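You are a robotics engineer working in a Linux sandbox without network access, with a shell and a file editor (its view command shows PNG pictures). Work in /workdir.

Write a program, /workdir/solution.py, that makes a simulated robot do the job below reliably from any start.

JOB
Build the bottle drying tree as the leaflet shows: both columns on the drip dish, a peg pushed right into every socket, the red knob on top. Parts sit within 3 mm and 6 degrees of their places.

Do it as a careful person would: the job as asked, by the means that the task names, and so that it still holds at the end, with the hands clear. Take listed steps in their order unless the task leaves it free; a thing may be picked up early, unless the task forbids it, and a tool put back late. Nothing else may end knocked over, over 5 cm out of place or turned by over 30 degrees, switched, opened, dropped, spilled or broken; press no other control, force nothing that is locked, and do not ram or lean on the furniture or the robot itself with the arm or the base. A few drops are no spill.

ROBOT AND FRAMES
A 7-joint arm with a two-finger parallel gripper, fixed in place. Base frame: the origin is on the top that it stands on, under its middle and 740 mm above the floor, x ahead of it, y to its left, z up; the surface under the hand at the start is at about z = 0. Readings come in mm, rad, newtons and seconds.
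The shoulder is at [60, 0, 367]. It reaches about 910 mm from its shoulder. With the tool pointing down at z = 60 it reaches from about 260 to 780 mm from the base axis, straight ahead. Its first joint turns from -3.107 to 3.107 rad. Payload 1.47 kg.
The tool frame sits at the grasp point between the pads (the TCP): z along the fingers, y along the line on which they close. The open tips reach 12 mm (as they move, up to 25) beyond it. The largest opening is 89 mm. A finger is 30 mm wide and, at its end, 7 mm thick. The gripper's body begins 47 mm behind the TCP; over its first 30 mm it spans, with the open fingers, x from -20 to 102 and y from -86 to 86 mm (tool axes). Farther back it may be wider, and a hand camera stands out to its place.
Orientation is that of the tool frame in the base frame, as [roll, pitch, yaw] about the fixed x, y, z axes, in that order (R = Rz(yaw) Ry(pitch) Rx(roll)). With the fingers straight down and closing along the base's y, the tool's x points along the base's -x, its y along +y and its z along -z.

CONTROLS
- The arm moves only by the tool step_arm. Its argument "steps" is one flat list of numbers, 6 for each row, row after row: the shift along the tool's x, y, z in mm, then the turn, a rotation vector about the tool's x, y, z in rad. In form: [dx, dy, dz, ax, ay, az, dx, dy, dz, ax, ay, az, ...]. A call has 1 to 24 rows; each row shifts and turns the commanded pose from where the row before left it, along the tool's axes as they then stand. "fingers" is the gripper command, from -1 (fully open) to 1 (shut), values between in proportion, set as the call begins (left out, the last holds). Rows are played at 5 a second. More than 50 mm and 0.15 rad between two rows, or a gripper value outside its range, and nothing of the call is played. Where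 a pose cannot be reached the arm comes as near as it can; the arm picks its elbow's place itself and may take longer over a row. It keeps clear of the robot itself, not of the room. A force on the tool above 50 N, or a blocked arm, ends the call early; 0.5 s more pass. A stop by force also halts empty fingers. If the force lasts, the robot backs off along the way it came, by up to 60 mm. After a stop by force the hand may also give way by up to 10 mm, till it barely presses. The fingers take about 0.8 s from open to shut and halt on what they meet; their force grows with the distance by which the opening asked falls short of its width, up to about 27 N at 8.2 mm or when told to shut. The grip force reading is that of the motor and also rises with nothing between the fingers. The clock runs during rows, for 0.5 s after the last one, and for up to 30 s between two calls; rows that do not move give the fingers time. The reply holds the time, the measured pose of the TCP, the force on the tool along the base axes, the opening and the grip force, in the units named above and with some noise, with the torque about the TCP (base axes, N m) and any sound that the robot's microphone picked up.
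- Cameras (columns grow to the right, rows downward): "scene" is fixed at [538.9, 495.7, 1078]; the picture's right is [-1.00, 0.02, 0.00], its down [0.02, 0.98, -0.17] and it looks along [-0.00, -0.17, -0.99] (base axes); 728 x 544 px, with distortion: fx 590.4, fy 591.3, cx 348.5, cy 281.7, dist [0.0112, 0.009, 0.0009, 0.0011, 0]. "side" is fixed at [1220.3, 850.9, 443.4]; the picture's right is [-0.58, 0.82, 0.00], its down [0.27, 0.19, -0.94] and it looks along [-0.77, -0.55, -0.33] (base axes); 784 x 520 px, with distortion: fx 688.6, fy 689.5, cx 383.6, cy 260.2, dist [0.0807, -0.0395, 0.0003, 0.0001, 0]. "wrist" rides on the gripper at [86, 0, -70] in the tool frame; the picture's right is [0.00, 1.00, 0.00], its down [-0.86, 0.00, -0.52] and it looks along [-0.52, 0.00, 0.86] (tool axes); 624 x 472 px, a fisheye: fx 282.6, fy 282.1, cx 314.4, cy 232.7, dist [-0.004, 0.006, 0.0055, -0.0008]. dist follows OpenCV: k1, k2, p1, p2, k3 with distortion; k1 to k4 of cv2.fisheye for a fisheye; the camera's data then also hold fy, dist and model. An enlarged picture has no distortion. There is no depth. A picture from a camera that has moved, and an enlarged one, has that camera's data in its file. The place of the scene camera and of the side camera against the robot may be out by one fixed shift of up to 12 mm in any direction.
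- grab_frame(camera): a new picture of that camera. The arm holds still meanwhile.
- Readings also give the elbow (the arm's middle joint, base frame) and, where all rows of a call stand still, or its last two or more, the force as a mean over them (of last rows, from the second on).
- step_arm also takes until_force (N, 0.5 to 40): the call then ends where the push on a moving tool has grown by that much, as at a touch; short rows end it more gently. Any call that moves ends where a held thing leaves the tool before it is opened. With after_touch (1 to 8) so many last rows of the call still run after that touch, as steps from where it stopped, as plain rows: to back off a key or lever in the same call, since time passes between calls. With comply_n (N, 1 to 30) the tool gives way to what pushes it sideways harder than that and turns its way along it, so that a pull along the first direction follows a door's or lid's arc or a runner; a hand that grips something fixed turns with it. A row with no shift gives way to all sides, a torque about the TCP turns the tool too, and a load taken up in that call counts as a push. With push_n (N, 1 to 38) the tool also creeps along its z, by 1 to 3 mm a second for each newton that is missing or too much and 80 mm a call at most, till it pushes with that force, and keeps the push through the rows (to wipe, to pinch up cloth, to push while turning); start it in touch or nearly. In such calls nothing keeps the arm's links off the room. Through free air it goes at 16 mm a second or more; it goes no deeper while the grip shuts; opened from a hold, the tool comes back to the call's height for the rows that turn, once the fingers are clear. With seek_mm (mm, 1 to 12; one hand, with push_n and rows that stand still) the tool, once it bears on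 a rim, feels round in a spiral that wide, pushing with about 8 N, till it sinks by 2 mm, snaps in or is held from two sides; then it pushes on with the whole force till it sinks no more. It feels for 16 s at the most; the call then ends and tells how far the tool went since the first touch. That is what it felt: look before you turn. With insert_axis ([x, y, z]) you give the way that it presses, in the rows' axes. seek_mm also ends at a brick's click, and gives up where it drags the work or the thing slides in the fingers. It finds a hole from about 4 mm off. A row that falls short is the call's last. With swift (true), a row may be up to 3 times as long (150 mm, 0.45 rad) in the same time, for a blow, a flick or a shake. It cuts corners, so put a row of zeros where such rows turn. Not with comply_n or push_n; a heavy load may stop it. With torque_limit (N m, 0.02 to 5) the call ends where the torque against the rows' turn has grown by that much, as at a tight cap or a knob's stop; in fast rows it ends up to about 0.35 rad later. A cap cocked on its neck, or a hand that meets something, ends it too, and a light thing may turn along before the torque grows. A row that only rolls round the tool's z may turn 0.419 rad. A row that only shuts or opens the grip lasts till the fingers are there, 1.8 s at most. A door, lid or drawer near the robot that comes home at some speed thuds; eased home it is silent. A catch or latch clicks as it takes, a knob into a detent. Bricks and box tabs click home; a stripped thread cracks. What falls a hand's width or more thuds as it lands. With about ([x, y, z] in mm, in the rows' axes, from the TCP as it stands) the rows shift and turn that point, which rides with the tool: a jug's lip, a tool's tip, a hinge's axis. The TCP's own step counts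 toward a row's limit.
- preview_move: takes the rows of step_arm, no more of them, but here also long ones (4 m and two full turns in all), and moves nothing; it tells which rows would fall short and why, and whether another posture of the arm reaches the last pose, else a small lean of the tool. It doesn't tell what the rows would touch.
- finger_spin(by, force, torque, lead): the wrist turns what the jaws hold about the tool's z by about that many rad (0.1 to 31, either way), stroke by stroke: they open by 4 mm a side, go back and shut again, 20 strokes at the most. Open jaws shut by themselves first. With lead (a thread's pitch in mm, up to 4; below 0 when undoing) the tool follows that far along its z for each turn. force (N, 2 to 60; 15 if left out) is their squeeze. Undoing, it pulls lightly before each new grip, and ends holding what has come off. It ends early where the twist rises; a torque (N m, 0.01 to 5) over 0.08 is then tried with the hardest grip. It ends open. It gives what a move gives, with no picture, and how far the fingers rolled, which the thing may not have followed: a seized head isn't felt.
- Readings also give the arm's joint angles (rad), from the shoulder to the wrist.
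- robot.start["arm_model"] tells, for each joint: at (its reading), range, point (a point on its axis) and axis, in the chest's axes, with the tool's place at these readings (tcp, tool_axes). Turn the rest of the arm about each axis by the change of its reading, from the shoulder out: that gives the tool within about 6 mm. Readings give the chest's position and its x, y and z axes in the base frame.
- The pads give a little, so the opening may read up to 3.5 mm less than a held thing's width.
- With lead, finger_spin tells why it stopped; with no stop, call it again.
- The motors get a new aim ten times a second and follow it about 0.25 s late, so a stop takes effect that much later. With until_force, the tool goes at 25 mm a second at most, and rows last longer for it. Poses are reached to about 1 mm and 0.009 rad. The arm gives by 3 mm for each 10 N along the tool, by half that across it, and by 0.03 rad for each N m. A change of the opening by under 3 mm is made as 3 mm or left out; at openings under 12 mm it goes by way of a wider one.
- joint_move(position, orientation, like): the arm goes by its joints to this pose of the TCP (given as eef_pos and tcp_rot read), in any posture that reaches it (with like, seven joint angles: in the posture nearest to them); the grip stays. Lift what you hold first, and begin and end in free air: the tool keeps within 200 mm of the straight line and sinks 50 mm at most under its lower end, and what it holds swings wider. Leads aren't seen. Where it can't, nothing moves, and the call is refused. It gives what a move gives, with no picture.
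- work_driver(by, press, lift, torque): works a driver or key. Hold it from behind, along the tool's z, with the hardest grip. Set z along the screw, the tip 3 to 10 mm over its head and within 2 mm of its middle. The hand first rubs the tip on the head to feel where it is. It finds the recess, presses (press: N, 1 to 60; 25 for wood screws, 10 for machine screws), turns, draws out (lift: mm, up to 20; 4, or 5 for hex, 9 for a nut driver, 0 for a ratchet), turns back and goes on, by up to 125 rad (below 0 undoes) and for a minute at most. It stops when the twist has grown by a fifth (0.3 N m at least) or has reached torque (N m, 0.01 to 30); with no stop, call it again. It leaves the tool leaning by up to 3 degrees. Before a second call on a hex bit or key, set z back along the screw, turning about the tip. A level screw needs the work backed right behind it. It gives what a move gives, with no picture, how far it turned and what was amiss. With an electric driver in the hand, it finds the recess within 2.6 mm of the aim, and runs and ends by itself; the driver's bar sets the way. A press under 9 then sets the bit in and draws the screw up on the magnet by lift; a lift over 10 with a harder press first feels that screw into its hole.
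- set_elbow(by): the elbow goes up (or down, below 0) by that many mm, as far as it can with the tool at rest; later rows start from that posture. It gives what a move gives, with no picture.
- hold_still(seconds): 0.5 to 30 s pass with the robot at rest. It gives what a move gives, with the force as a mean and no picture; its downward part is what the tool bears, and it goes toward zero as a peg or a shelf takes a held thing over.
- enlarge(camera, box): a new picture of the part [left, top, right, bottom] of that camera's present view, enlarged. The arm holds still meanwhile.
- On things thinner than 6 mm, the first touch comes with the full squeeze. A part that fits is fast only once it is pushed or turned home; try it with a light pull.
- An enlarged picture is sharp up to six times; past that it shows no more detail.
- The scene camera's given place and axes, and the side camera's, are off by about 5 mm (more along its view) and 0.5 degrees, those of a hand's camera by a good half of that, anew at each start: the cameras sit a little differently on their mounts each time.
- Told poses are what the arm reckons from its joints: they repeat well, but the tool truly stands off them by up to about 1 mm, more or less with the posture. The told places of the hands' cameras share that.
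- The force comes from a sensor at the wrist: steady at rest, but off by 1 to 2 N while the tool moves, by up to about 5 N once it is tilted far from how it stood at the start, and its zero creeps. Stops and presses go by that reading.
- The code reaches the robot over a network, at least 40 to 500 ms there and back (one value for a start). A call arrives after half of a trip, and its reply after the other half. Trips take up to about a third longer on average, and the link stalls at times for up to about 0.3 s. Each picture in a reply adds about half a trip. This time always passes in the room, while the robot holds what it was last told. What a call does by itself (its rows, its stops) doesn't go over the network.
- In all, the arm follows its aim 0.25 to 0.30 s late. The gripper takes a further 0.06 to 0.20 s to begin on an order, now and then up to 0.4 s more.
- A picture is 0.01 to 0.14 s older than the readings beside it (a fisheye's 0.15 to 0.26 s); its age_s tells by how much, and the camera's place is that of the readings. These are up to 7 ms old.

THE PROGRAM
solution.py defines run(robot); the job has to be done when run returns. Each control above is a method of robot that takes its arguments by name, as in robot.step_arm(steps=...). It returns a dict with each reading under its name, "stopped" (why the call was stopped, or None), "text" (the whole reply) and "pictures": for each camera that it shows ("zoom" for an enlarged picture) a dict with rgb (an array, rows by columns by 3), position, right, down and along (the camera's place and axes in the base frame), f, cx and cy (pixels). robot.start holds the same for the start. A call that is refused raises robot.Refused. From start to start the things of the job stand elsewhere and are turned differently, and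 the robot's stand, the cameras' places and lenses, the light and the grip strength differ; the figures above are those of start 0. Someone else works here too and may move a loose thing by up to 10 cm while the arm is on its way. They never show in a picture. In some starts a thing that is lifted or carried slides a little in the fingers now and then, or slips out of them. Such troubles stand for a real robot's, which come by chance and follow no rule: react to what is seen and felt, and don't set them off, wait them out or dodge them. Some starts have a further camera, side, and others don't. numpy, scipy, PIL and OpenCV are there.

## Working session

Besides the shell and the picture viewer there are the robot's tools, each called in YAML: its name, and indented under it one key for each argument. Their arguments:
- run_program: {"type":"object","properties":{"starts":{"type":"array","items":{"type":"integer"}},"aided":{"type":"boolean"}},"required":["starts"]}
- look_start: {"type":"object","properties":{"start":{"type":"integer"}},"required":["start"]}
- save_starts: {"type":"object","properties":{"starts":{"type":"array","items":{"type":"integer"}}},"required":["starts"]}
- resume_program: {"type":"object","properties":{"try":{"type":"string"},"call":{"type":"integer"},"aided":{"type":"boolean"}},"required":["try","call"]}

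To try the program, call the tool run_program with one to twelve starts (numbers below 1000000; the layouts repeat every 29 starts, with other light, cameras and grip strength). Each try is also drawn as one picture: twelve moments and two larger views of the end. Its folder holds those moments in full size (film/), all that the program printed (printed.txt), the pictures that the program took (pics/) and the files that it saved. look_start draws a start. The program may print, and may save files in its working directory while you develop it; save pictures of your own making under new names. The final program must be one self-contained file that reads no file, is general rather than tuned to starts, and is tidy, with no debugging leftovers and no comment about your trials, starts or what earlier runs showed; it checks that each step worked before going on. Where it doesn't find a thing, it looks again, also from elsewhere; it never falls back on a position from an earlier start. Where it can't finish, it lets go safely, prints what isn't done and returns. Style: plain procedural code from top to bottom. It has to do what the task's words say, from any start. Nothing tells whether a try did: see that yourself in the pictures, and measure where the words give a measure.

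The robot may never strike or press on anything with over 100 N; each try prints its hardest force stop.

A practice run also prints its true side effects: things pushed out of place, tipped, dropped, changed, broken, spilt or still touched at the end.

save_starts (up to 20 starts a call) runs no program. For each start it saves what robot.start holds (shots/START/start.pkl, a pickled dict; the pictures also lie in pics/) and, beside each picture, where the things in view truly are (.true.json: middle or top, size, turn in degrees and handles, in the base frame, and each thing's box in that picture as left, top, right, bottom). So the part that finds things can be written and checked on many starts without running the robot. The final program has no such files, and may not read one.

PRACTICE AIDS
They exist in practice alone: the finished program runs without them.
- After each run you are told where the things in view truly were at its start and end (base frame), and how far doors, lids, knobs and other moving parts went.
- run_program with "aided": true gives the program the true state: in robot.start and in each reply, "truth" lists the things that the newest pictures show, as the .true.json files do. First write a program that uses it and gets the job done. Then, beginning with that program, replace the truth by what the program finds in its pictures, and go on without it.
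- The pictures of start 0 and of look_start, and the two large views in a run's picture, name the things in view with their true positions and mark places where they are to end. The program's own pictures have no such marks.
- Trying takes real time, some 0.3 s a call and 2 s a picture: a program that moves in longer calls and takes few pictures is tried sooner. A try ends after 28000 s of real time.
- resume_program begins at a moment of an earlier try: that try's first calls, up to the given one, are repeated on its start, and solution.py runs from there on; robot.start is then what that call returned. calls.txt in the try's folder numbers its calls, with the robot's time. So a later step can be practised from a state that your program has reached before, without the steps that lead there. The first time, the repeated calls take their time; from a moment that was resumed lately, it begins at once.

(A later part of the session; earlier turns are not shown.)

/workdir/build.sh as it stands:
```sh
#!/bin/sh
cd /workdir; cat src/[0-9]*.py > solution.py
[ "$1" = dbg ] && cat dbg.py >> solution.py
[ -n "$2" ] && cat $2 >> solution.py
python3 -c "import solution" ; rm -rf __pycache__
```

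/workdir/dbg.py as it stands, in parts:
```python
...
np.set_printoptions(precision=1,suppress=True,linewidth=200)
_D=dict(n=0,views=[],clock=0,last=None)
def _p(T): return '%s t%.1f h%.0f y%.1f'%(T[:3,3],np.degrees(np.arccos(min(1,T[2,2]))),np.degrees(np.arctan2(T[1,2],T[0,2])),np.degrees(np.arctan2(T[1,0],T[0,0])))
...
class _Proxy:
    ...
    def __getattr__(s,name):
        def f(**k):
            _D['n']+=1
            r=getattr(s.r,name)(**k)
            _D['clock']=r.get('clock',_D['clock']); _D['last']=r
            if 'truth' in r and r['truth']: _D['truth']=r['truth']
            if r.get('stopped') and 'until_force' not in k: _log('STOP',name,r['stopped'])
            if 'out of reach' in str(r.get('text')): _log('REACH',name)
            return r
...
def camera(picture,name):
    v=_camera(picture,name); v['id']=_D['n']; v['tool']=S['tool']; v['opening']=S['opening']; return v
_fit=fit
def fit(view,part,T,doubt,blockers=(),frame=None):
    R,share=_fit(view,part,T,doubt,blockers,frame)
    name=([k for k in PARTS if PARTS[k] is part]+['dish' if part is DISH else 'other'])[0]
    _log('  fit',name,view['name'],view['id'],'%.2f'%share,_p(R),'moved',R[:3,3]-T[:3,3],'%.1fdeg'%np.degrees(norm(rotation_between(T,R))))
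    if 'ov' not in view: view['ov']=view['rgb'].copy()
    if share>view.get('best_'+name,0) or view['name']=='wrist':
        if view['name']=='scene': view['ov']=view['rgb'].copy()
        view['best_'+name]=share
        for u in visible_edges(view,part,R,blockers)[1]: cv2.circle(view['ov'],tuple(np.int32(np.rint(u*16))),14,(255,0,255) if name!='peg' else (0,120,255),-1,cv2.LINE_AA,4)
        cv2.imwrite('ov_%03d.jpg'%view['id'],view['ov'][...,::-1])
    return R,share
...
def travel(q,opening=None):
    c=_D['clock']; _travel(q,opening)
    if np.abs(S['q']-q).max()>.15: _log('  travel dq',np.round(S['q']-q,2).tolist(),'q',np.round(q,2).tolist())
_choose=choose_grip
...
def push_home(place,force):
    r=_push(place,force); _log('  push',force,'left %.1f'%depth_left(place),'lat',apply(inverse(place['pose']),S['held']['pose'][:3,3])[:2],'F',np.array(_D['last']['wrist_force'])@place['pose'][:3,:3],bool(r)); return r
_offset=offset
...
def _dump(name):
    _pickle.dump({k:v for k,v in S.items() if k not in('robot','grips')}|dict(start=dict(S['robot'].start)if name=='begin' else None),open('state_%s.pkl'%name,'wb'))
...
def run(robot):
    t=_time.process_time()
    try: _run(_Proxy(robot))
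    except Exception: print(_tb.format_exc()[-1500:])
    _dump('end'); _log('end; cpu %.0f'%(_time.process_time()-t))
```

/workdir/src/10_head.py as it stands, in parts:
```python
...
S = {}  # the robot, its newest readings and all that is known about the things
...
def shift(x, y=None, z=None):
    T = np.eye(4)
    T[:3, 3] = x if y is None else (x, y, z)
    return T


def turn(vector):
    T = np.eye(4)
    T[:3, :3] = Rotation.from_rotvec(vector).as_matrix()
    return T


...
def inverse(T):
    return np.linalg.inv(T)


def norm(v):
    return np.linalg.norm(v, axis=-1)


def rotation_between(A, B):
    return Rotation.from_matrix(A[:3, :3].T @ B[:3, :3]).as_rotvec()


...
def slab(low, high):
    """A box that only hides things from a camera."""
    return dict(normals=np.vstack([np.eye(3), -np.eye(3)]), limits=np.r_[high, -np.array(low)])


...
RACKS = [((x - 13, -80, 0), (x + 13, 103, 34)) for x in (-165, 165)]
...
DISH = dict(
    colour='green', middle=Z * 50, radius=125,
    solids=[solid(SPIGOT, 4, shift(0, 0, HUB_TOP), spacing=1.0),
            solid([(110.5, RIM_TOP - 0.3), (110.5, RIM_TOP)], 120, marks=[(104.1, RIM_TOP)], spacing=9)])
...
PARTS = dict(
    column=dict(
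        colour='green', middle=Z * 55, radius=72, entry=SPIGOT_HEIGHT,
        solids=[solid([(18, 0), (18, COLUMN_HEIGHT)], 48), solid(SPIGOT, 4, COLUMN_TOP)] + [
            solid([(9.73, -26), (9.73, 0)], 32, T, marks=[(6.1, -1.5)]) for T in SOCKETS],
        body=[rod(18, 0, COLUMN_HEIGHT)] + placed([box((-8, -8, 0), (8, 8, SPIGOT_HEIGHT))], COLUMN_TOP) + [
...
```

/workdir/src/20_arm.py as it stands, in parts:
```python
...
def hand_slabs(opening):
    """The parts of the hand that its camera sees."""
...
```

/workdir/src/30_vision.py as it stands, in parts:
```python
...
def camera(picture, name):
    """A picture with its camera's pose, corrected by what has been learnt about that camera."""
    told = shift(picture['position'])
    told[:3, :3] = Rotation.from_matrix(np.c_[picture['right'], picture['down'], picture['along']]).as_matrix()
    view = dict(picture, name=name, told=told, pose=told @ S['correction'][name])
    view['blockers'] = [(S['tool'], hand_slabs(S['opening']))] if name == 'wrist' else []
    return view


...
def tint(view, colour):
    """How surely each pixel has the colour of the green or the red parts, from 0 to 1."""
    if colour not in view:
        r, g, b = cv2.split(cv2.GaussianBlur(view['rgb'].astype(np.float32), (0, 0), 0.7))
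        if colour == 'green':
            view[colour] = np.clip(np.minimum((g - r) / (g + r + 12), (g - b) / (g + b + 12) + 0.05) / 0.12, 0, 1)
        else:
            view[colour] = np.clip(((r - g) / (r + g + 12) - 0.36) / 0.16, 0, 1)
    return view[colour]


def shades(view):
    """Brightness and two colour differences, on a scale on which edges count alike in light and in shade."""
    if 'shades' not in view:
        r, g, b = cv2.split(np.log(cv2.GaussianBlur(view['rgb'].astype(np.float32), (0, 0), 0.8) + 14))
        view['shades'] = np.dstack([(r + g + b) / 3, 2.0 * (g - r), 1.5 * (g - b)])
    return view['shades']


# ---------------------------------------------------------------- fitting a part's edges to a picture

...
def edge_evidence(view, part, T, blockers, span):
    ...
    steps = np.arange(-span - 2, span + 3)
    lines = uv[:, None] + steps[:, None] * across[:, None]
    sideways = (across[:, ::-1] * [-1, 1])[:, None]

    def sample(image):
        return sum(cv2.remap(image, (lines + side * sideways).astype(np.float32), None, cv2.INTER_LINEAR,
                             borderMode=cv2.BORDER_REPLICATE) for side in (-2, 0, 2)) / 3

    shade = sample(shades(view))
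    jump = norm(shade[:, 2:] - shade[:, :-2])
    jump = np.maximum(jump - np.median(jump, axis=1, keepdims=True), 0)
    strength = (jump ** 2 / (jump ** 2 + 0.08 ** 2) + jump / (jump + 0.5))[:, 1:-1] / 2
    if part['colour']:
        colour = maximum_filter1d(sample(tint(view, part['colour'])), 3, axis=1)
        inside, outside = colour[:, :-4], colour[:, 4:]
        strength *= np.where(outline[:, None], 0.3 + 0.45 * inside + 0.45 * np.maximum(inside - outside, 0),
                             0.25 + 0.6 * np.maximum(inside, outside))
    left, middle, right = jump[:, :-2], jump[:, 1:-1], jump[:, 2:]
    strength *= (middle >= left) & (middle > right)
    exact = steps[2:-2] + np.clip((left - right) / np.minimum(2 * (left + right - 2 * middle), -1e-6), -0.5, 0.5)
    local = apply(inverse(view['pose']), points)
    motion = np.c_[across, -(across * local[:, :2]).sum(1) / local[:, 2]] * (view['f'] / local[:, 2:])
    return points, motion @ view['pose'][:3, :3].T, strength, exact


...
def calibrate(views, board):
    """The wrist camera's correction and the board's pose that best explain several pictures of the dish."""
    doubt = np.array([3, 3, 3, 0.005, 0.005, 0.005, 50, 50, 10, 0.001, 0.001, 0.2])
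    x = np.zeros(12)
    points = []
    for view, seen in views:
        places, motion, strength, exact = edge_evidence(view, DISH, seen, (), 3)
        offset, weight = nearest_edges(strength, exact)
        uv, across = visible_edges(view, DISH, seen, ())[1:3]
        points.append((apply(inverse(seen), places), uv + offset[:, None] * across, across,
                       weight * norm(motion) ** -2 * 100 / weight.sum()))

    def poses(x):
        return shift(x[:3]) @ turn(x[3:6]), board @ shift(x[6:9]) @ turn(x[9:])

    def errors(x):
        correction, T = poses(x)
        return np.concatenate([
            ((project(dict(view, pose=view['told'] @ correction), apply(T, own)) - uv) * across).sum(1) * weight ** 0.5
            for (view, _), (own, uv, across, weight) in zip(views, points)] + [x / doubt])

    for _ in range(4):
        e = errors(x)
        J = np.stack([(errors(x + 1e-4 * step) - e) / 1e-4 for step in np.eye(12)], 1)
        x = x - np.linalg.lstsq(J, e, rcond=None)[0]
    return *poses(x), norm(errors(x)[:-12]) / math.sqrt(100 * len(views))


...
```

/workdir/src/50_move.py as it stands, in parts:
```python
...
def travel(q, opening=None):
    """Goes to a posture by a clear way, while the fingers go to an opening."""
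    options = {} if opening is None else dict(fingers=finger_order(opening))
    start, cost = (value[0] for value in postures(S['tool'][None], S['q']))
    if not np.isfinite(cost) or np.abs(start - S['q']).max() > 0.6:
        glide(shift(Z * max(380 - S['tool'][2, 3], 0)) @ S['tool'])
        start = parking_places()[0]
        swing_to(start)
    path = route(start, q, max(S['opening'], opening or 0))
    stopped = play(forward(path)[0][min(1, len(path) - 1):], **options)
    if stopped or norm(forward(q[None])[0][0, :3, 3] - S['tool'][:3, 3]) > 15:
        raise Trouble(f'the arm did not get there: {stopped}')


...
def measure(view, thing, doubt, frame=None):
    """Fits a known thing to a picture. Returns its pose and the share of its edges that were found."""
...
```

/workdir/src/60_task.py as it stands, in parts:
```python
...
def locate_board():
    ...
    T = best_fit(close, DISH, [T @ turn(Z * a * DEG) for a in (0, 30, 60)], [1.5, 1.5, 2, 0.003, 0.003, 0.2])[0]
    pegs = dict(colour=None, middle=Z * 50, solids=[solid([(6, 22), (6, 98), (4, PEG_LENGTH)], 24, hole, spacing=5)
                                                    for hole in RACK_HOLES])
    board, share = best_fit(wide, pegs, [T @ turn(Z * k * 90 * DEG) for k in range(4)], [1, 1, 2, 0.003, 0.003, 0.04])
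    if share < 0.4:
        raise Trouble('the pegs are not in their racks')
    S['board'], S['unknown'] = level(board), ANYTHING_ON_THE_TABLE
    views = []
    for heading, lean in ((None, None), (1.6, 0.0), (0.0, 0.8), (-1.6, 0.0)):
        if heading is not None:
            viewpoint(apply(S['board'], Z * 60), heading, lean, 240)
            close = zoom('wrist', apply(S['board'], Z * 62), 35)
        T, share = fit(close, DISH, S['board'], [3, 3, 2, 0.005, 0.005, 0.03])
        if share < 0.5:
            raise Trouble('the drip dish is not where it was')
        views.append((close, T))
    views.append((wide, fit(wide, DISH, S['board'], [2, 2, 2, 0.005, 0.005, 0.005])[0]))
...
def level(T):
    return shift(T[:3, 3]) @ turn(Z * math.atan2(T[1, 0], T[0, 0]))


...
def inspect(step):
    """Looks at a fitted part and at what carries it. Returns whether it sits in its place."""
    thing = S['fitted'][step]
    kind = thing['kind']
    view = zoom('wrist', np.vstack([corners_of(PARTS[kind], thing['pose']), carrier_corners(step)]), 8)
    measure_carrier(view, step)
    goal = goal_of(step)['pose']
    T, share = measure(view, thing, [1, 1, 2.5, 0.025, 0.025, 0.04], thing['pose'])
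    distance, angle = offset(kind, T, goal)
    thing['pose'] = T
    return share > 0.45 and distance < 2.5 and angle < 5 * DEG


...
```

View /workdir/pics/a.png

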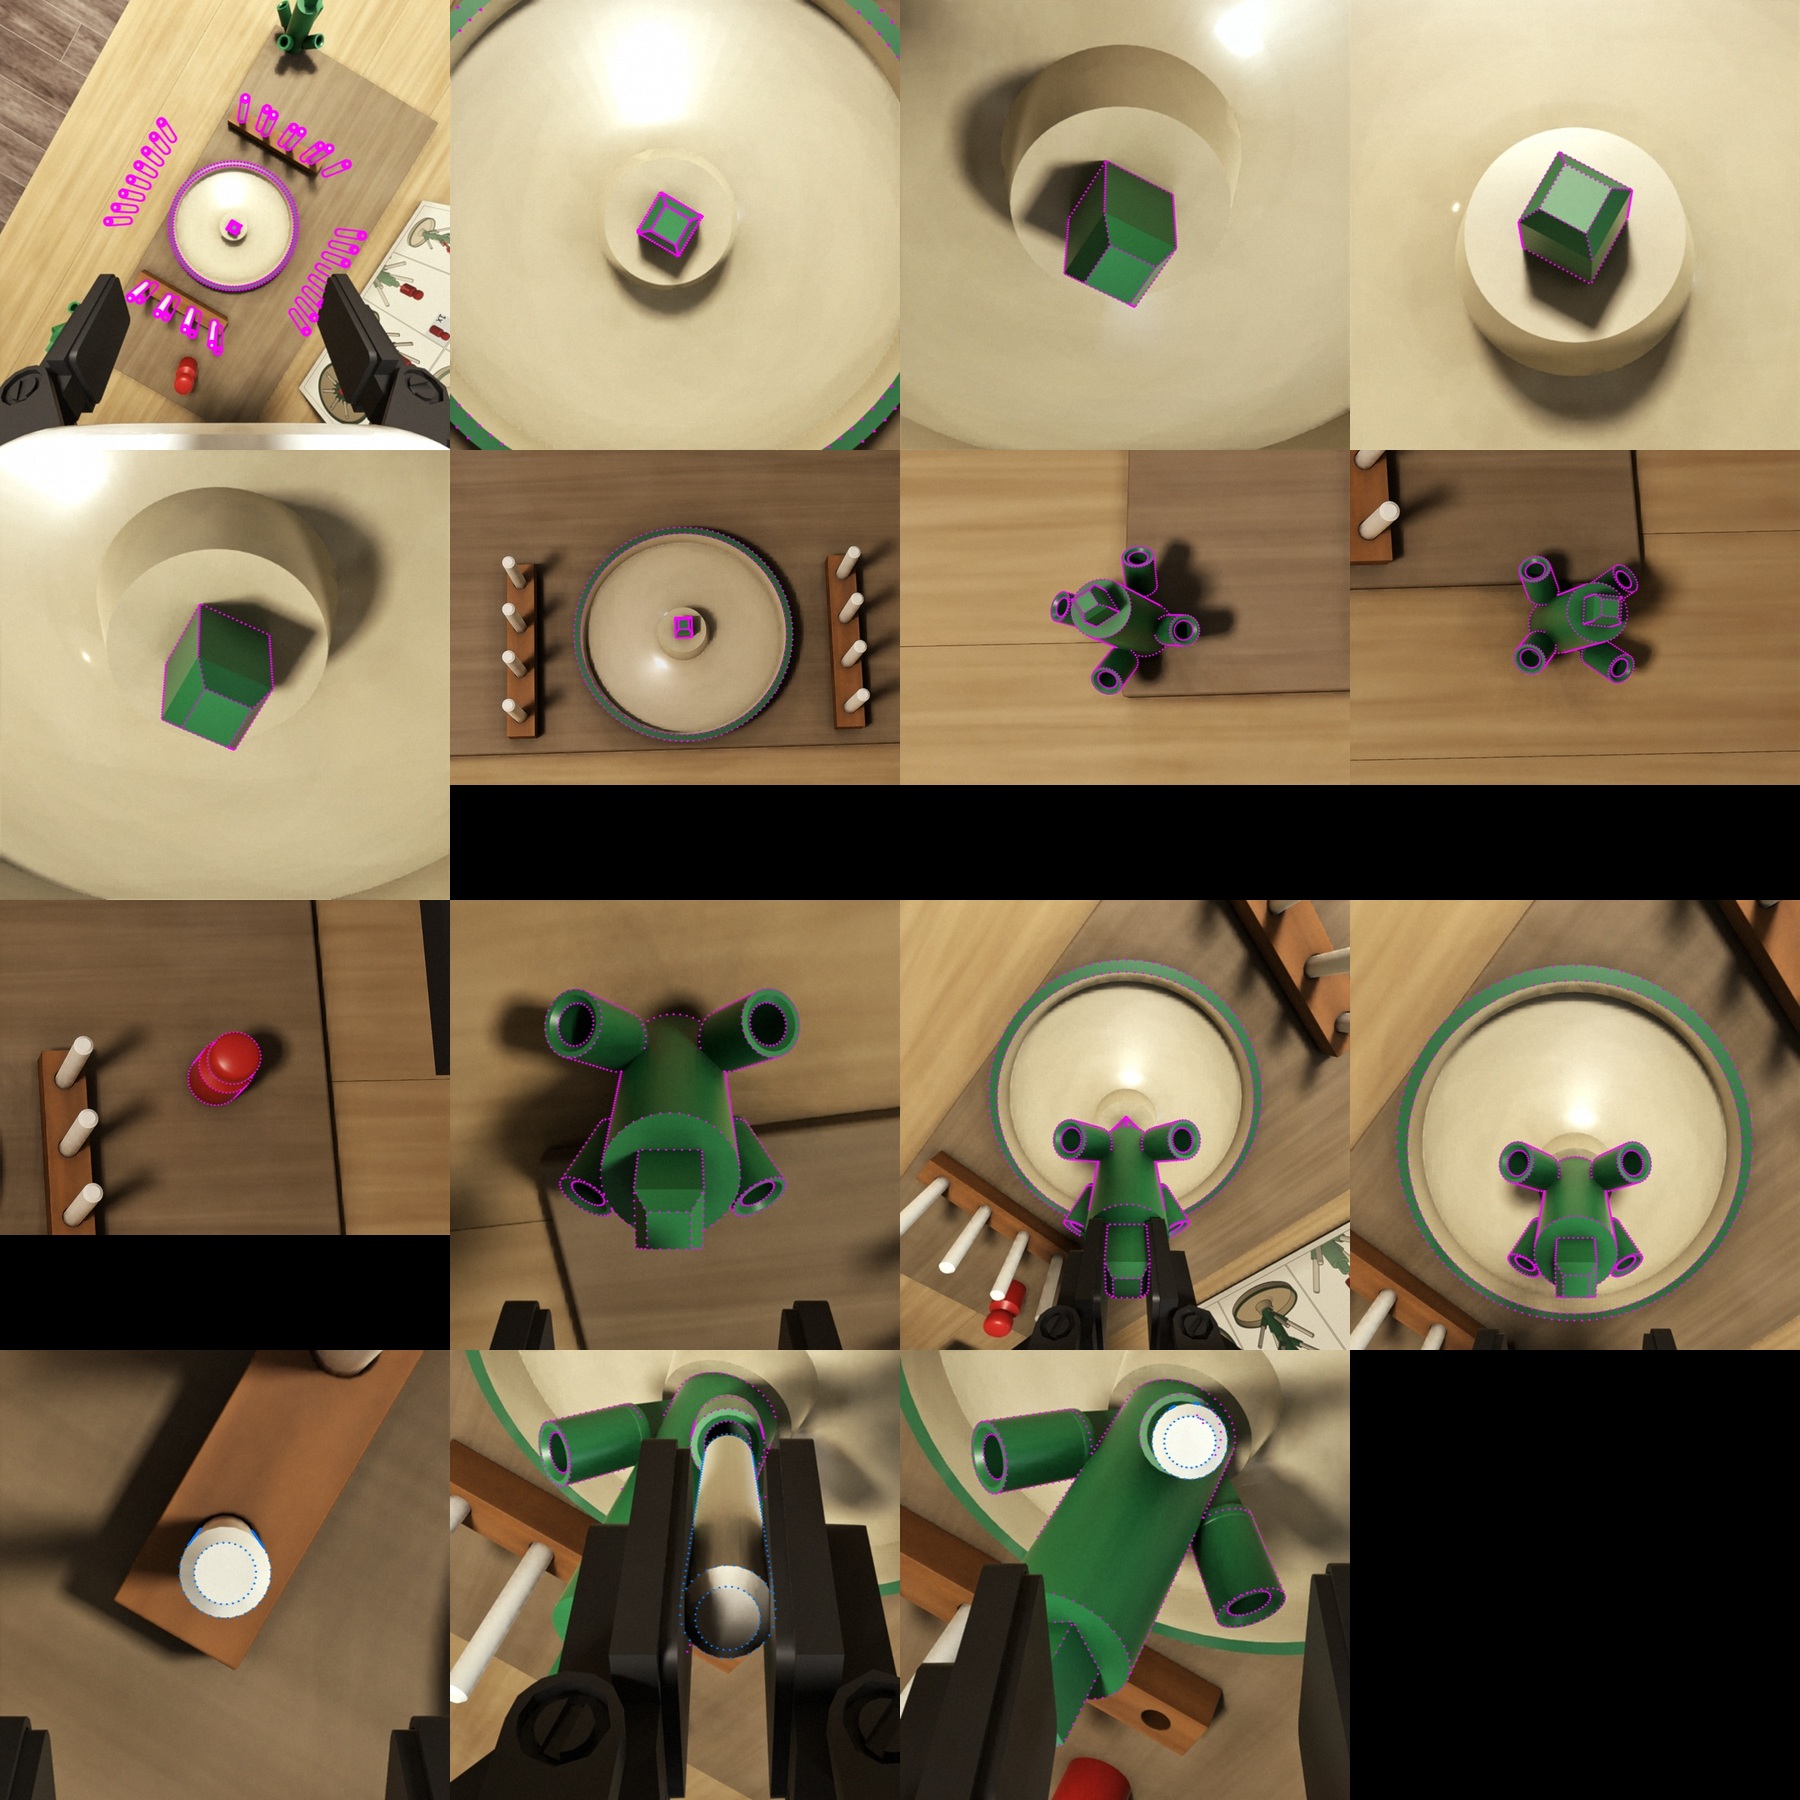

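```bash
cd /workdir && python3 - <<'E'
import cv2,numpy as np,pickle
a=cv2.imread('runs/011_start0/pics/044_zoom.png'); b=cv2.imread('runs/011_start0/pics/052_zoom.png'); c=cv2.imread('runs/011_start0/pics/060_zoom.png')
V=pickle.load(open('runs/005_start0/views.pkl','rb')); d=V['rack'][1]['rgb'][...,::-1]
r=lambda x:cv2.resize(x,(450,450),interpolation=cv2.INTER_CUBIC)
cv2.imwrite('pics/a.png',np.hstack([r(a[220:390,230:400]),r(b[270:440,300:470]),r(c[50:220,315:485]),r(d[400:570,220:390])]))
E
ls runs/011_start0/pics | head -50 | tr '\n' ' '
```

```text
000_scene.json 000_scene.png 000_side.json 000_side.png 000_wrist.json 000_wrist.png 006_zoom.json 006_zoom.png 007_zoom.json 007_zoom.png 011_zoom.json 011_zoom.png 014_zoom.json 014_zoom.png 021_zoom.json 021_zoom.png 026_zoom.json 026_zoom.png 027_scene.json 027_scene.png 028_zoom.json 028_zoom.png 029_zoom.json 029_zoom.png 030_zoom.json 030_zoom.png 033_zoom.json 033_zoom.png 044_zoom.json 044_zoom.png 054_zoom.json 054_zoom.png 057_zoom.json 057_zoom.png 067_zoom.json 067_zoom.png 076_zoom.json 076_zoom.png [ WARN:0@0.028] global loadsave.cpp:275 findDecoder imread_('runs/011_start0/pics/052_zoom.png'): can't open/read file: check file path/integrity
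[ WARN:0@0.028] global loadsave.cpp:275 findDecoder imread_('runs/011_start0/pics/060_zoom.png'): can't open/read file: check file path/integrity
Traceback (most recent call last):
  File "<stdin>", line 5, in <module>
TypeError: 'NoneType' object is not subscriptable
```

```bash
cd /workdir && df -h . | tail -1; python3 - <<'E'
import cv2,numpy as np,pickle
a=cv2.imread('runs/011_start0/pics/057_zoom.png'); b=cv2.imread('runs/011_start0/pics/067_zoom.png'); c=cv2.imread('runs/011_start0/pics/076_zoom.png')
V=pickle.load(open('runs/005_start0/views.pkl','rb')); d=V['rack'][1]['rgb'][...,::-1]
r=lambda x:cv2.resize(np.ascontiguousarray(x),(450,450),interpolation=cv2.INTER_CUBIC)
cv2.imwrite('pics/a.png',np.hstack([r(a[220:390,230:400]),r(b[270:440,300:470]),r(c[50:220,315:485]),r(d[400:570,220:390])]))
E
```

```text
/dev/vda        252G  1.7G   80G   2% /
```

View /workdir/pics/a.png

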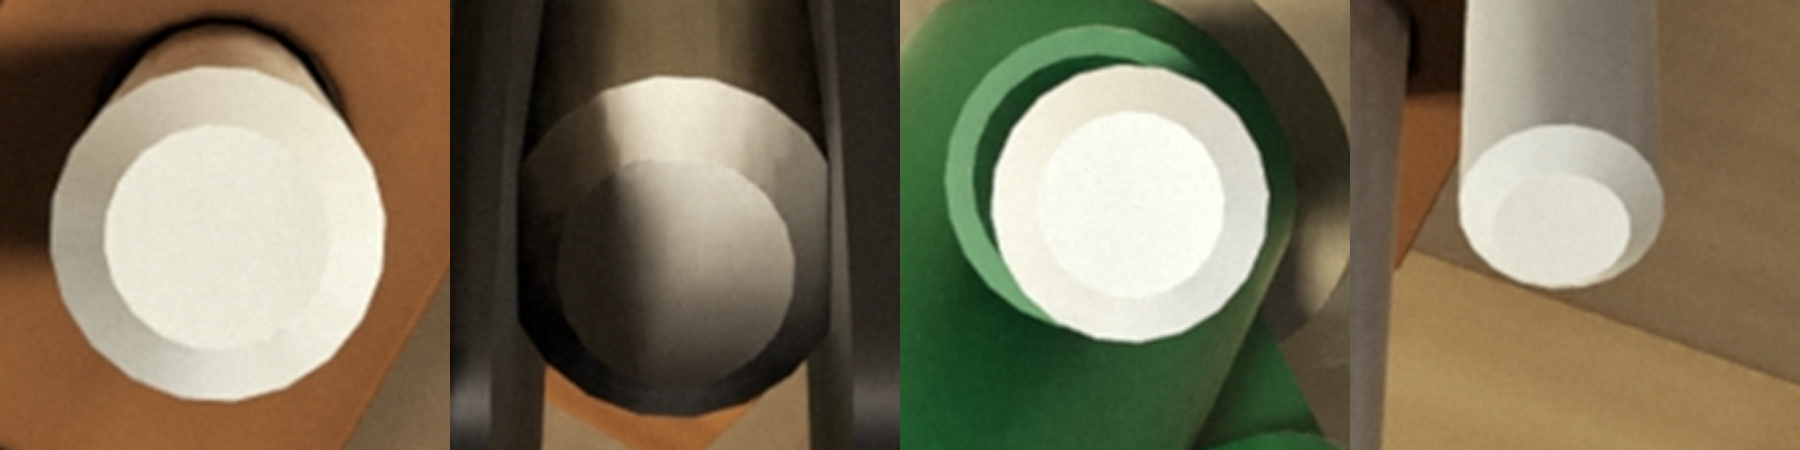

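```bash
cd /workdir && python3 - <<'E'
p='src/30_vision.py'; s=open(p).read()
a=s.index('def shades(view):'); b=s.index('# ---------------------------------------------------------------- fitting')
s=s[:a]+'''def shades(colours):
    """Brightness and two colour differences, on a scale on which edges count alike in light and in shade."""
    return np.log(colours + 14) @ np.float32([[1 / 3, -2, 0], [1 / 3, 2, 1.5], [1 / 3, 0, -1.5]])


'''+s[b:]
s=s.replace('''    view['blockers'] =''','''    view['smooth'] = cv2.GaussianBlur(picture['rgb'].astype(np.float32), (0, 0), 0.8)
    view['blockers'] =''')
s=s.replace("r, g, b = cv2.split(cv2.GaussianBlur(view['rgb'].astype(np.float32), (0, 0), 0.7))","r, g, b = cv2.split(view['smooth'])")
s=s.replace('''    shade = sample(shades(view))
    jump = norm(shade[:, 2:] - shade[:, :-2])
''','''    colours = sample(view['smooth'])
    slope, jump = (norm(values[:, 2:] - values[:, :-2]) for values in (colours, shades(colours)))
''')
s=s.replace("left, middle, right = jump[:, :-2], jump[:, 1:-1], jump[:, 2:]","left, middle, right = slope[:, :-2], slope[:, 1:-1], slope[:, 2:]")
open(p,'w').write(s)

p='src/50_move.py'; s=open(p).read()
s=s.replace("np.abs(start - S['q']).max() > 0.6","np.abs(start - S['q'])[4:].max() > 1.3")
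open(p,'w').write(s)

p='src/60_task.py'; s=open(p).read()
s=s.replace("(1.6, 0.0), (0.0, 0.8), (-1.6, 0.0))","(1.6, 0.0), (0.0, 0.2), (-1.6, 0.0))")
s=s.replace("""    T, share = measure(view, thing, [1, 1, 2.5, 0.025, 0.025, 0.04], thing['pose'])
""","""    thing['pose'] = goal @ turn(rotation_between(goal, thing['pose']) * Z)
    T, share = measure(view, thing, [0.4, 0.4, 2, 0.025, 0.025, 0.04], goal @ shift(0, 0, 12))
""")
s=s.replace("""    thing['pose'] = goal @ turn(rotation_between(goal, thing['pose']) * Z)
""","""    thing['pose'] = goal @ level(shift(0, 0, 0) @ inverse(goal) @ shift(goal[:3, 3] - thing['pose'][:3, 3]) @ thing['pose'])
""")
s=s.replace("shift(0, 0, 0) @ ","")
open(p,'w').write(s)
p='src/30_vision.py'; s=open(p).read()
s=s.replace("0.005, 50, 50, 10, 0.001","0.005, 50, 50, 10, 0.001")
s=s.replace('''        return shift(x[:3]) @ turn(x[3:6]), board @ shift(x[6:9]) @ turn(x[9:])''','''        return shift(x[:3]) @ turn(x[3:6]), shift(-Z * board[2, 3]) @ board @ shift(x[6:9]) @ turn(x[9:])''')
s=s.replace("50, 50, 10, 0.001","50, 50, 0.3, 0.001")
open(p,'w').write(s)

p='dbg.py'; s=open(p).read()
s=s.replace("_D['n']+=1\n","_D['n']+=1; _D['pic']+=name in('enlarge','grab_frame')\n")
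s=s.replace("last=None)","last=None,pic=0,fits=[])")
s=s.replace("v['id']=_D['n'];","v['id']=_D['n']; v['pic']=_D['pic'];")
s=s.replace("    if 'ov' not in view:","    _D['fits'].append(dict(view={k:v for k,v in view.items() if k not in('rgb','smooth','ov','green','red','blockers')},name=name,T=T,doubt=doubt,frame=frame,R=R,share=share,board=S['board'],others=[([k for k in PARTS if PARTS[k]['solids'] is b] or [None],p) for p,b in blockers]))\n    if 'ov' not in view:")
s=s.replace("_dump('end');","_dump('end'); _pickle.dump(_D['fits'],open('fits.pkl','wb'));")
s=s.replace("bool(r)); return r","r or _D['last']['text'][-150:]); return r")
s=s.replace("if np.abs(S['q']-q).max()>.15:","if np.abs(S['q']-q)[4:].max()>.4:")
open(p,'w').write(s)
E
cat >> lib.py <<'E'
def pics_of(run):
    return [f for f in sorted(glob.glob(f'{run}/pics/*.png')) if not f.split('/')[-1].startswith('000_')]
def load_fits(run):
    P=pics_of(run); out=[]
    for f in pickle.load(open(f'{run}/fits.pkl','rb')):
        v=f['view']; v['rgb']=cv2.imread(P[v['pic']-1])[...,::-1].copy(); v['smooth']=cv2.GaussianBlur(v['rgb'].astype(np.float32),(0,0),.8)
        v['blockers']=[(v['tool'],hand_slabs(v['opening']))] if v['name']=='wrist' else []
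        f['blockers']=[(p,PARTS[k[0]]['solids'] if k[0] else [slab(*r) for r in RACKS]) for k,p in f['others']]
        f['part']=PARTS.get(f['name'],DISH); out.append(f)
    return out
E
python3 t5.py; ./build.sh dbg
```

```text
dish [532.76 263.8   -0.8 ] tilt0.1 hd109.8 yaw0.5 0.97 0.10s
dish [532.01 264.93  -0.93] tilt0.1 hd150.4 yaw0.5 0.97 0.09s
dish [531.14 264.46  -0.76] tilt0.1 hd-87.8 yaw0.5 0.92 0.10s
dish [530.31 263.51  -0.92] tilt0.1 hd-6.7 yaw0.5 0.80 0.09s
dish [530.68 262.64  -0.94] tilt0.1 hd-9.2 yaw0.6 0.99 0.08s
dish [531.59 262.44  -1.17] tilt0.2 hd3.1 yaw0.6 0.99 0.08s
dish [532.16 261.74  -2.41] tilt0.1 hd105.5 yaw0.7 0.98 0.16s
[ 0.36 -0.67 -2.16] [-1.91  2.2  -0.39] [531.63 263.55  -0.01] tilt0.0 hd129.5 yaw0.6 0.11633960034868958
col [241.06 402.75   0.39] tilt0.0 hd-43.7 yaw38.0 0.81 0.24s
col [241.24 402.95   0.85] tilt0.1 hd5.2 yaw38.1 0.83 0.25s
col [241.14 403.15   0.51] tilt0.1 hd5.7 yaw38.0 0.86 0.23s
col [240.74 403.19   0.13] tilt0.1 hd6.6 yaw38.0 0.88 0.24s
col [240.92 403.09   0.5 ] tilt0.1 hd-81.2 yaw38.0 0.89 0.24s
col [241.09 403.    -0.17] tilt0.1 hd35.6 yaw38.0 0.85 0.21s
knob [262.93 200.27  12.3 ] tilt0.1 hd-20.3 yaw-0.0 0.92 0.07s
knob [262.89 199.95  11.73] tilt0.5 hd-66.6 yaw0.0 0.73 0.08s
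peg [-164.89   80.84   12.38] tilt0.1 hd-146.4 yaw-0.0 0.69 0.05s
peg [-164.88   34.73   12.21] tilt0.1 hd-161.2 yaw-0.0 0.72 0.05s
peg [-165.07  -11.18   12.39] tilt0.0 hd155.2 yaw0.0 0.68 0.05s
peg [-164.83  -57.53   11.9 ] tilt0.1 hd115.6 yaw0.0 0.77 0.05s
peg [-165.21   81.12   12.01] tilt0.1 hd25.8 yaw0.0 0.65 0.04s
peg [-165.09   34.74   12.26] tilt0.2 hd-62.0 yaw0.0 0.69 0.05s
peg [-164.93  -11.76   12.46] tilt0.1 hd93.9 yaw0.0 0.85 0.05s
the part is out of sight
```

run_program:
  starts: [0]

```text
start 0: the program ran to its end; ended at 371 s after 214 calls; force stops 0; side effects: bt knob is still touched; picture: runs/012_start0/film.png
truly, at the start (base frame, mm): drip dish middle [532.0, 263.0, 45.0], turned -179.0 degrees; green column middle [861.0, 337.0, 70.0], turned 78.0 degrees; white peg middle [696.0, 345.0, 62.0], turned -179.0 degrees; white peg middle [696.0, 299.0, 62.0], turned -179.0 degrees; white peg middle [697.0, 253.0, 62.0], turned -179.0 degrees; white peg middle [697.0, 207.0, 62.0], turned -179.0 degrees; green column middle [242.0, 403.0, 58.0], turned 38.0 degrees; white peg middle [366.0, 342.0, 62.0], turned -179.0 degrees; white peg middle [366.0, 296.0, 62.0], turned -179.0 degrees; white peg middle [367.0, 250.0, 62.0], turned -179.0 degrees; white peg middle [367.0, 204.0, 62.0], turned -179.0 degrees; red top knob middle [263.0, 200.0, 43.0], turned -68.0 degrees; leaflet middle [538.0, -105.0, 133.0], turned 179.0 degrees; tree board middle [532.0, 208.0, 17.0], turned -179.0 degrees
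truly, at the end (base frame, mm): drip dish middle [532.0, 263.0, 45.0], turned -179.0 degrees; green column middle [532.0, 263.0, 200.0], turned 136.0 degrees; white peg middle [571.0, 304.0, 211.0], turned -116.0 degrees; white peg middle [573.0, 223.0, 210.0], turned 95.0 degrees; white peg middle [492.0, 221.0, 210.0], turned 109.0 degrees; white peg middle [490.0, 303.0, 211.0], turned -125.0 degrees; green column middle [532.0, 263.0, 110.0], turned 1.0 degrees; white peg middle [533.0, 206.0, 121.0], turned 91.0 degrees; white peg middle [474.0, 262.0, 120.0], turned 166.0 degrees; white peg middle [531.0, 321.0, 121.0], turned 139.0 degrees; white peg middle [589.0, 264.0, 121.0], turned 86.0 degrees; red top knob middle [532.0, 263.0, 284.0], turned -78.0 degrees; tree board middle [532.0, 208.0, 17.0], turned -179.0 degrees; leaflet middle [538.0, -105.0, 133.0], turned 179.0 degrees
] ==== step 9 peg
[181|312] grip peg racked [695.7 345.6  12.1] t0.0 h-81 y0.6 cost0.9 w12 h82 lean37 -> goal 0.2s
[182|318]   travel dq [0.58, 0.22, -0.84, 0.05, 1.0, -0.18, -0.52] q [0.71, 0.88, 0.0, 1.37, -0.88, 0.85, 1.8]
[183|318]   fit peg wrist 183 0.90 [695.9 344.8  12. ] t0.2 h4 y0.5 moved [ 0.2 -0.9 -0. ] 0.2deg
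[192|334]   fit peg wrist 192 0.92 [565.6 299.1 203.8] t38.2 h46 y64.6 moved [-0.4  0.5  0.5] 0.4deg
[192|334]   in hand: slid [-0.2 -0.  -0.8] [0.2 0.2 0.3]
[192|334]   fit column wrist 192 0.78 [531.6 263.7 142.5] t0.2 h116 y135.9 moved [ 0.2 -0.5  0.1] 0.2deg
[197|341]   push 7.0 left -0.2 lat [-0.6 -0.6] F [-0.7 -0.7  5.7]  turn about the tool's z of: [3.491, -3.316]
chest position: [0.2, -0.1, 366.9]
chest axes: [[1.0, 0.0, 0.0001], [0.0, 1.0, 0.0], [-0.0001, 0.0, 1.0]]
[200|344]   fit column wrist 200 0.73 [531.3 263.1 142.4] t0.1 h79 y135.7 moved [-0.3 -0.6 -0.1] 0.2deg
[200|344]   fit peg wrist 200 0.92 [549.1 281.6 173.5] t40.3 h46 y65.5 moved [0.1 0.2 1. ] 2.0deg
[200|344]   offset peg [-0.5  0.1  0.9] 2.0deg
[200|344] ==== step 10 knob
[200|344] grip knob loose [261.5 201.7  12.6] t0.7 h-64 y10.1 cost0.5 w36 h23 lean9 -> goal 0.7s
[202|351]   fit knob wrist 202 0.93 [263.  200.4  12.4] t0.0 h-141 y10.2 moved [ 1.6 -1.3 -0.2] 0.7deg
[209|365]   fit knob wrist 209 0.62 [529.7 264.2 275.1] t0.4 h-143 y0.9 moved [-0.1  0.3 -0.2] 0.3deg
[209|365]   in hand: slid [ 0.1 -0.2  0.2] [ 0.1  0.3 -0.1]
[209|365]   fit column wrist 209 0.75 [531.6 263.7 142.3] t0.1 h-169 y135.7 moved [ 0.3  0.6 -0. ] 0.2deg
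[214|371]   push 7.0 left 20.6 lat [-0.3  0.1] F [-0.2 -0.6  0.5] stopped in row 2: the force on the tool changed by as much as was asked; the commanded pose now lies on the row's line, as far along as the tool got
[214|371] TROUBLE stop here
Traceback (most recent call last):
  File "solution.py", line 1368, in run
    try: _run(_Proxy(robot))
         ~~~~^^^^^^^^^^^^^^^
  File "solution.py", line 1298, in run
    do_step(step)
    ~~~~~~~^^^^^^
  File "solution.py", line 1361, in do_step
    _log('==== step',step,STEPS[step][0]); _dump('%03d'%_D['n']); _do(step)
                                                                  ~~~^^^^^^
  File "solution.py", line 1280, in do_step
    put(choice['place'])
    ~~~^^^^^^^^^^^^^^^^^
  File "solution.py", line 1236, in put
    twist_on(place)
    ~~~~~~~~^^^^^^^
  File "solution.py", line 1211, in twist_on
    raise Trouble('stop here')
<run_path>.Trouble: stop here

[214|371] end; cpu 22
```

```bash
cd /workdir; grep -E "grip|push|offset|slid|STOP|REACH|TROUBLE|dq" runs/012_start0/printed.txt | cut -c1-130
```

```text
[9|21]   travel dq [0.68, 0.09, -0.7, -0.02, 0.46, 0.06, -0.31] q [0.51, 0.31, 0.0, 2.1, 0.0, 0.53, -0.0]
[11|26]   travel dq [0.85, 0.24, -0.97, -0.03, 0.64, 0.13, -0.43] q [0.44, 0.39, 0.0, 1.93, 0.0, 0.82, 1.53]
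[13|31]   travel dq [0.84, -0.17, -0.56, -0.02, -0.38, 0.1, 0.43] q [1.27, -0.61, 0.0, 2.29, 0.0, 1.46, -0.0]
[18|31] grip column loose [241.1 405.6   5.7] t0.7 h-61 y37.6 cost0.1 w16 h105 lean0 -> goal 0.9s
[19|39]   travel dq [1.13, 0.18, -1.13, -0.02, 0.42, 0.07, -0.31] q [1.14, 0.13, 0.0, 2.33, 0.02, 0.67, -0.31]
[27|54]   travel dq [0.92, 0.28, -1.07, -0.03, 0.67, 0.16, -0.44] q [0.51, 0.36, 0.0, 1.92, 0.0, 0.86, -0.29]
[28|54]   in hand: slid [-0.   0.1  0.1] [-0.1 -0.1 -0. ]
[33|61]   push 7.0 left 0.0 lat [0.3 0.3] F [-0.2  0.1  0.8] stopped in row 3: the force on the tool changed by as much as was ask
[36|64]   offset column [ 0.1  0.4 -0.1] 0.2deg
[36|64] grip peg racked [367.1 204.4  12. ] t0.0 h-81 y0.6 cost0.7 w12 h82 lean27 -> goal 0.3s
[44|84]   travel dq [0.44, 0.17, -0.81, -0.05, 0.62, 0.23, -0.25] q [0.32, 0.85, 0.0, 1.2, 0.31, 1.29, -0.24]
[45|84]   in hand: slid [-0.5 -0.2 -0.5] [ 0.  -0.1 -0. ]
[49|90]   push 7.0 left 0.1 lat [0.5 0.1] F [-0.6  0.5  6.4]  turn about the tool's z of: [3.665, -2.618]
[52|93]   offset peg [0.4 0.6 0.3] 1.1deg
[52|93] grip peg racked [366.6 250.4  12.1] t0.0 h-81 y0.6 cost0.5 w12 h82 lean15 -> goal 0.4s
[62|116]   travel dq [0.53, 0.21, -0.9, 0.0, 0.71, 0.02, -0.38] q [0.77, 0.82, 0.0, 1.24, -0.29, 1.38, -0.7]
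[63|116]   in hand: slid [-0.9 -0.4 -0.1] [-0.1 -0.4  0. ]
[68|123]   push 7.0 left -0.1 lat [-0.5  0. ] F [-0.2 -0.4  1. ] stopped in row 3: the force on the tool changed by as much as was
[71|126]   offset peg [0.1 0.  0.5] 1.5deg
[71|126] grip peg racked [366.1 296.4  12.1] t0.0 h-81 y0.6 cost0.5 w12 h82 lean15 -> goal 0.4s
[81|144]   in hand: slid [ 0.1 -0.2  0.1] [ 0.  -0.1  0.1]
[86|152]   push 7.0 left -0.1 lat [-0.6 -0.3] F [-0.   0.2  0.5] stopped in row 3: the force on the tool changed by as much as was
[89|154]   offset peg [-0.5 -0.1  0.5] 2.0deg
[89|154] grip peg racked [365.7 342.4  12.1] t0.0 h-81 y0.6 cost0.3 w12 h82 lean0 -> goal 0.4s
[99|176]   in hand: slid [ 0.1 -0.4 -0.4] [ 0.  -0.1 -0.1]
[102|181]   push 7.0 left -0.1 lat [-0.3  1.3] F [-0.7 -0.2  0.5] stopped in row 3: the force on the tool changed by as much as wa
[105|184]   offset peg [-0.2  0.2  0.4] 1.6deg
[105|184] grip column loose [861.3 336.9  13.6] t0.7 h-62 y77.7 cost2.5 w16 h111 lean50 -> goal 0.0s
[106|189]   travel dq [0.29, 0.07, -0.53, -0.02, 0.48, 0.26, -0.08] q [0.44, 1.06, 0.0, 1.18, 1.2, 0.12, -1.28]
[116|205]   in hand: slid [ 1.1 -0.3  0.1] [0. 0. 0.]
[121|212]   push 7.0 left 0.7 lat [0.6 0.1] F [0.  0.8 0.2] stopped in row 3: the force on the tool changed by as much as was aske
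[124|215]   offset column [ 0.1 -0.1 -0.3] 0.5deg
[124|215] grip peg racked [697.  207.7  12. ] t0.0 h-81 y0.6 cost0.3 w12 h82 lean0 -> goal 0.3s
[125|219]   travel dq [0.5, 0.21, -0.89, -0.04, 0.81, 0.18, -0.36] q [0.31, 0.87, 0.0, 1.21, 0.0, 1.06, -0.48]
[134|237]   travel dq [1.08, 0.42, -1.28, 0.05, 0.73, -0.21, -0.49] q [0.97, 0.28, 0.0, 1.92, -0.73, 1.18, -0.26]
[135|237]   in hand: slid [-0.1 -0.   0.5] [ 0.1 -0.   0. ]
[140|244]   push 7.0 left -0.5 lat [-0.1 -1. ] F [-0.4 -0.1  0.8] stopped in row 3: the force on the tool changed by as much as wa
[143|247]   offset peg [-0.1 -0.1  0.4] 1.7deg
[143|247] grip peg racked [696.6 253.7  12. ] t0.0 h-81 y0.6 cost0.6 w12 h82 lean0 -> goal 0.2s
[144|252]   travel dq [0.42, 0.17, -0.83, -0.04, 0.76, 0.15, -0.31] q [0.38, 0.94, 0.0, 1.09, 0.0, 1.12, -0.15]
[154|269]   in hand: slid [-0.6 -0.5  1.2] [-0.1 -0.  -0. ]
[159|277]   push 7.0 left -0.9 lat [-2.5  0.7] F [ 0.1 -0.2  0.9] stopped in row 3: the force on the tool changed by as much as wa
[162|279]   offset peg [-0.4  0.1  0.3] 2.2deg
[162|279] grip peg racked [696.1 299.6  12.1] t0.0 h-81 y0.6 cost0.5 w12 h82 lean15 -> goal 0.2s
[173|302]   in hand: slid [-0.3 -0.2 -0.4] [-0.3 -0.2  0. ]
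[178|309]   push 7.0 left -0.7 lat [-0.7  0.3] F [-2.  -0.5  5.8] bout the tool's z of: [3.316, -2.967]
[181|312]   offset peg [-0.3  0.   0.2] 2.2deg
[181|312] grip peg racked [695.7 345.6  12.1] t0.0 h-81 y0.6 cost0.9 w12 h82 lean37 -> goal 0.2s
[182|318]   travel dq [0.58, 0.22, -0.84, 0.05, 1.0, -0.18, -0.52] q [0.71, 0.88, 0.0, 1.37, -0.88, 0.85, 1.8]
[192|334]   in hand: slid [-0.2 -0.  -0.8] [0.2 0.2 0.3]
[197|341]   push 7.0 left -0.2 lat [-0.6 -0.6] F [-0.7 -0.7  5.7]  turn about the tool's z of: [3.491, -3.316]
[200|344]   offset peg [-0.5  0.1  0.9] 2.0deg
[200|344] grip knob loose [261.5 201.7  12.6] t0.7 h-64 y10.1 cost0.5 w36 h23 lean9 -> goal 0.7s
[209|365]   in hand: slid [ 0.1 -0.2  0.2] [ 0.1  0.3 -0.1]
[214|371]   push 7.0 left 20.6 lat [-0.3  0.1] F [-0.2 -0.6  0.5] stopped in row 2: the force on the tool changed by as much as wa
[214|371] TROUBLE stop here
```

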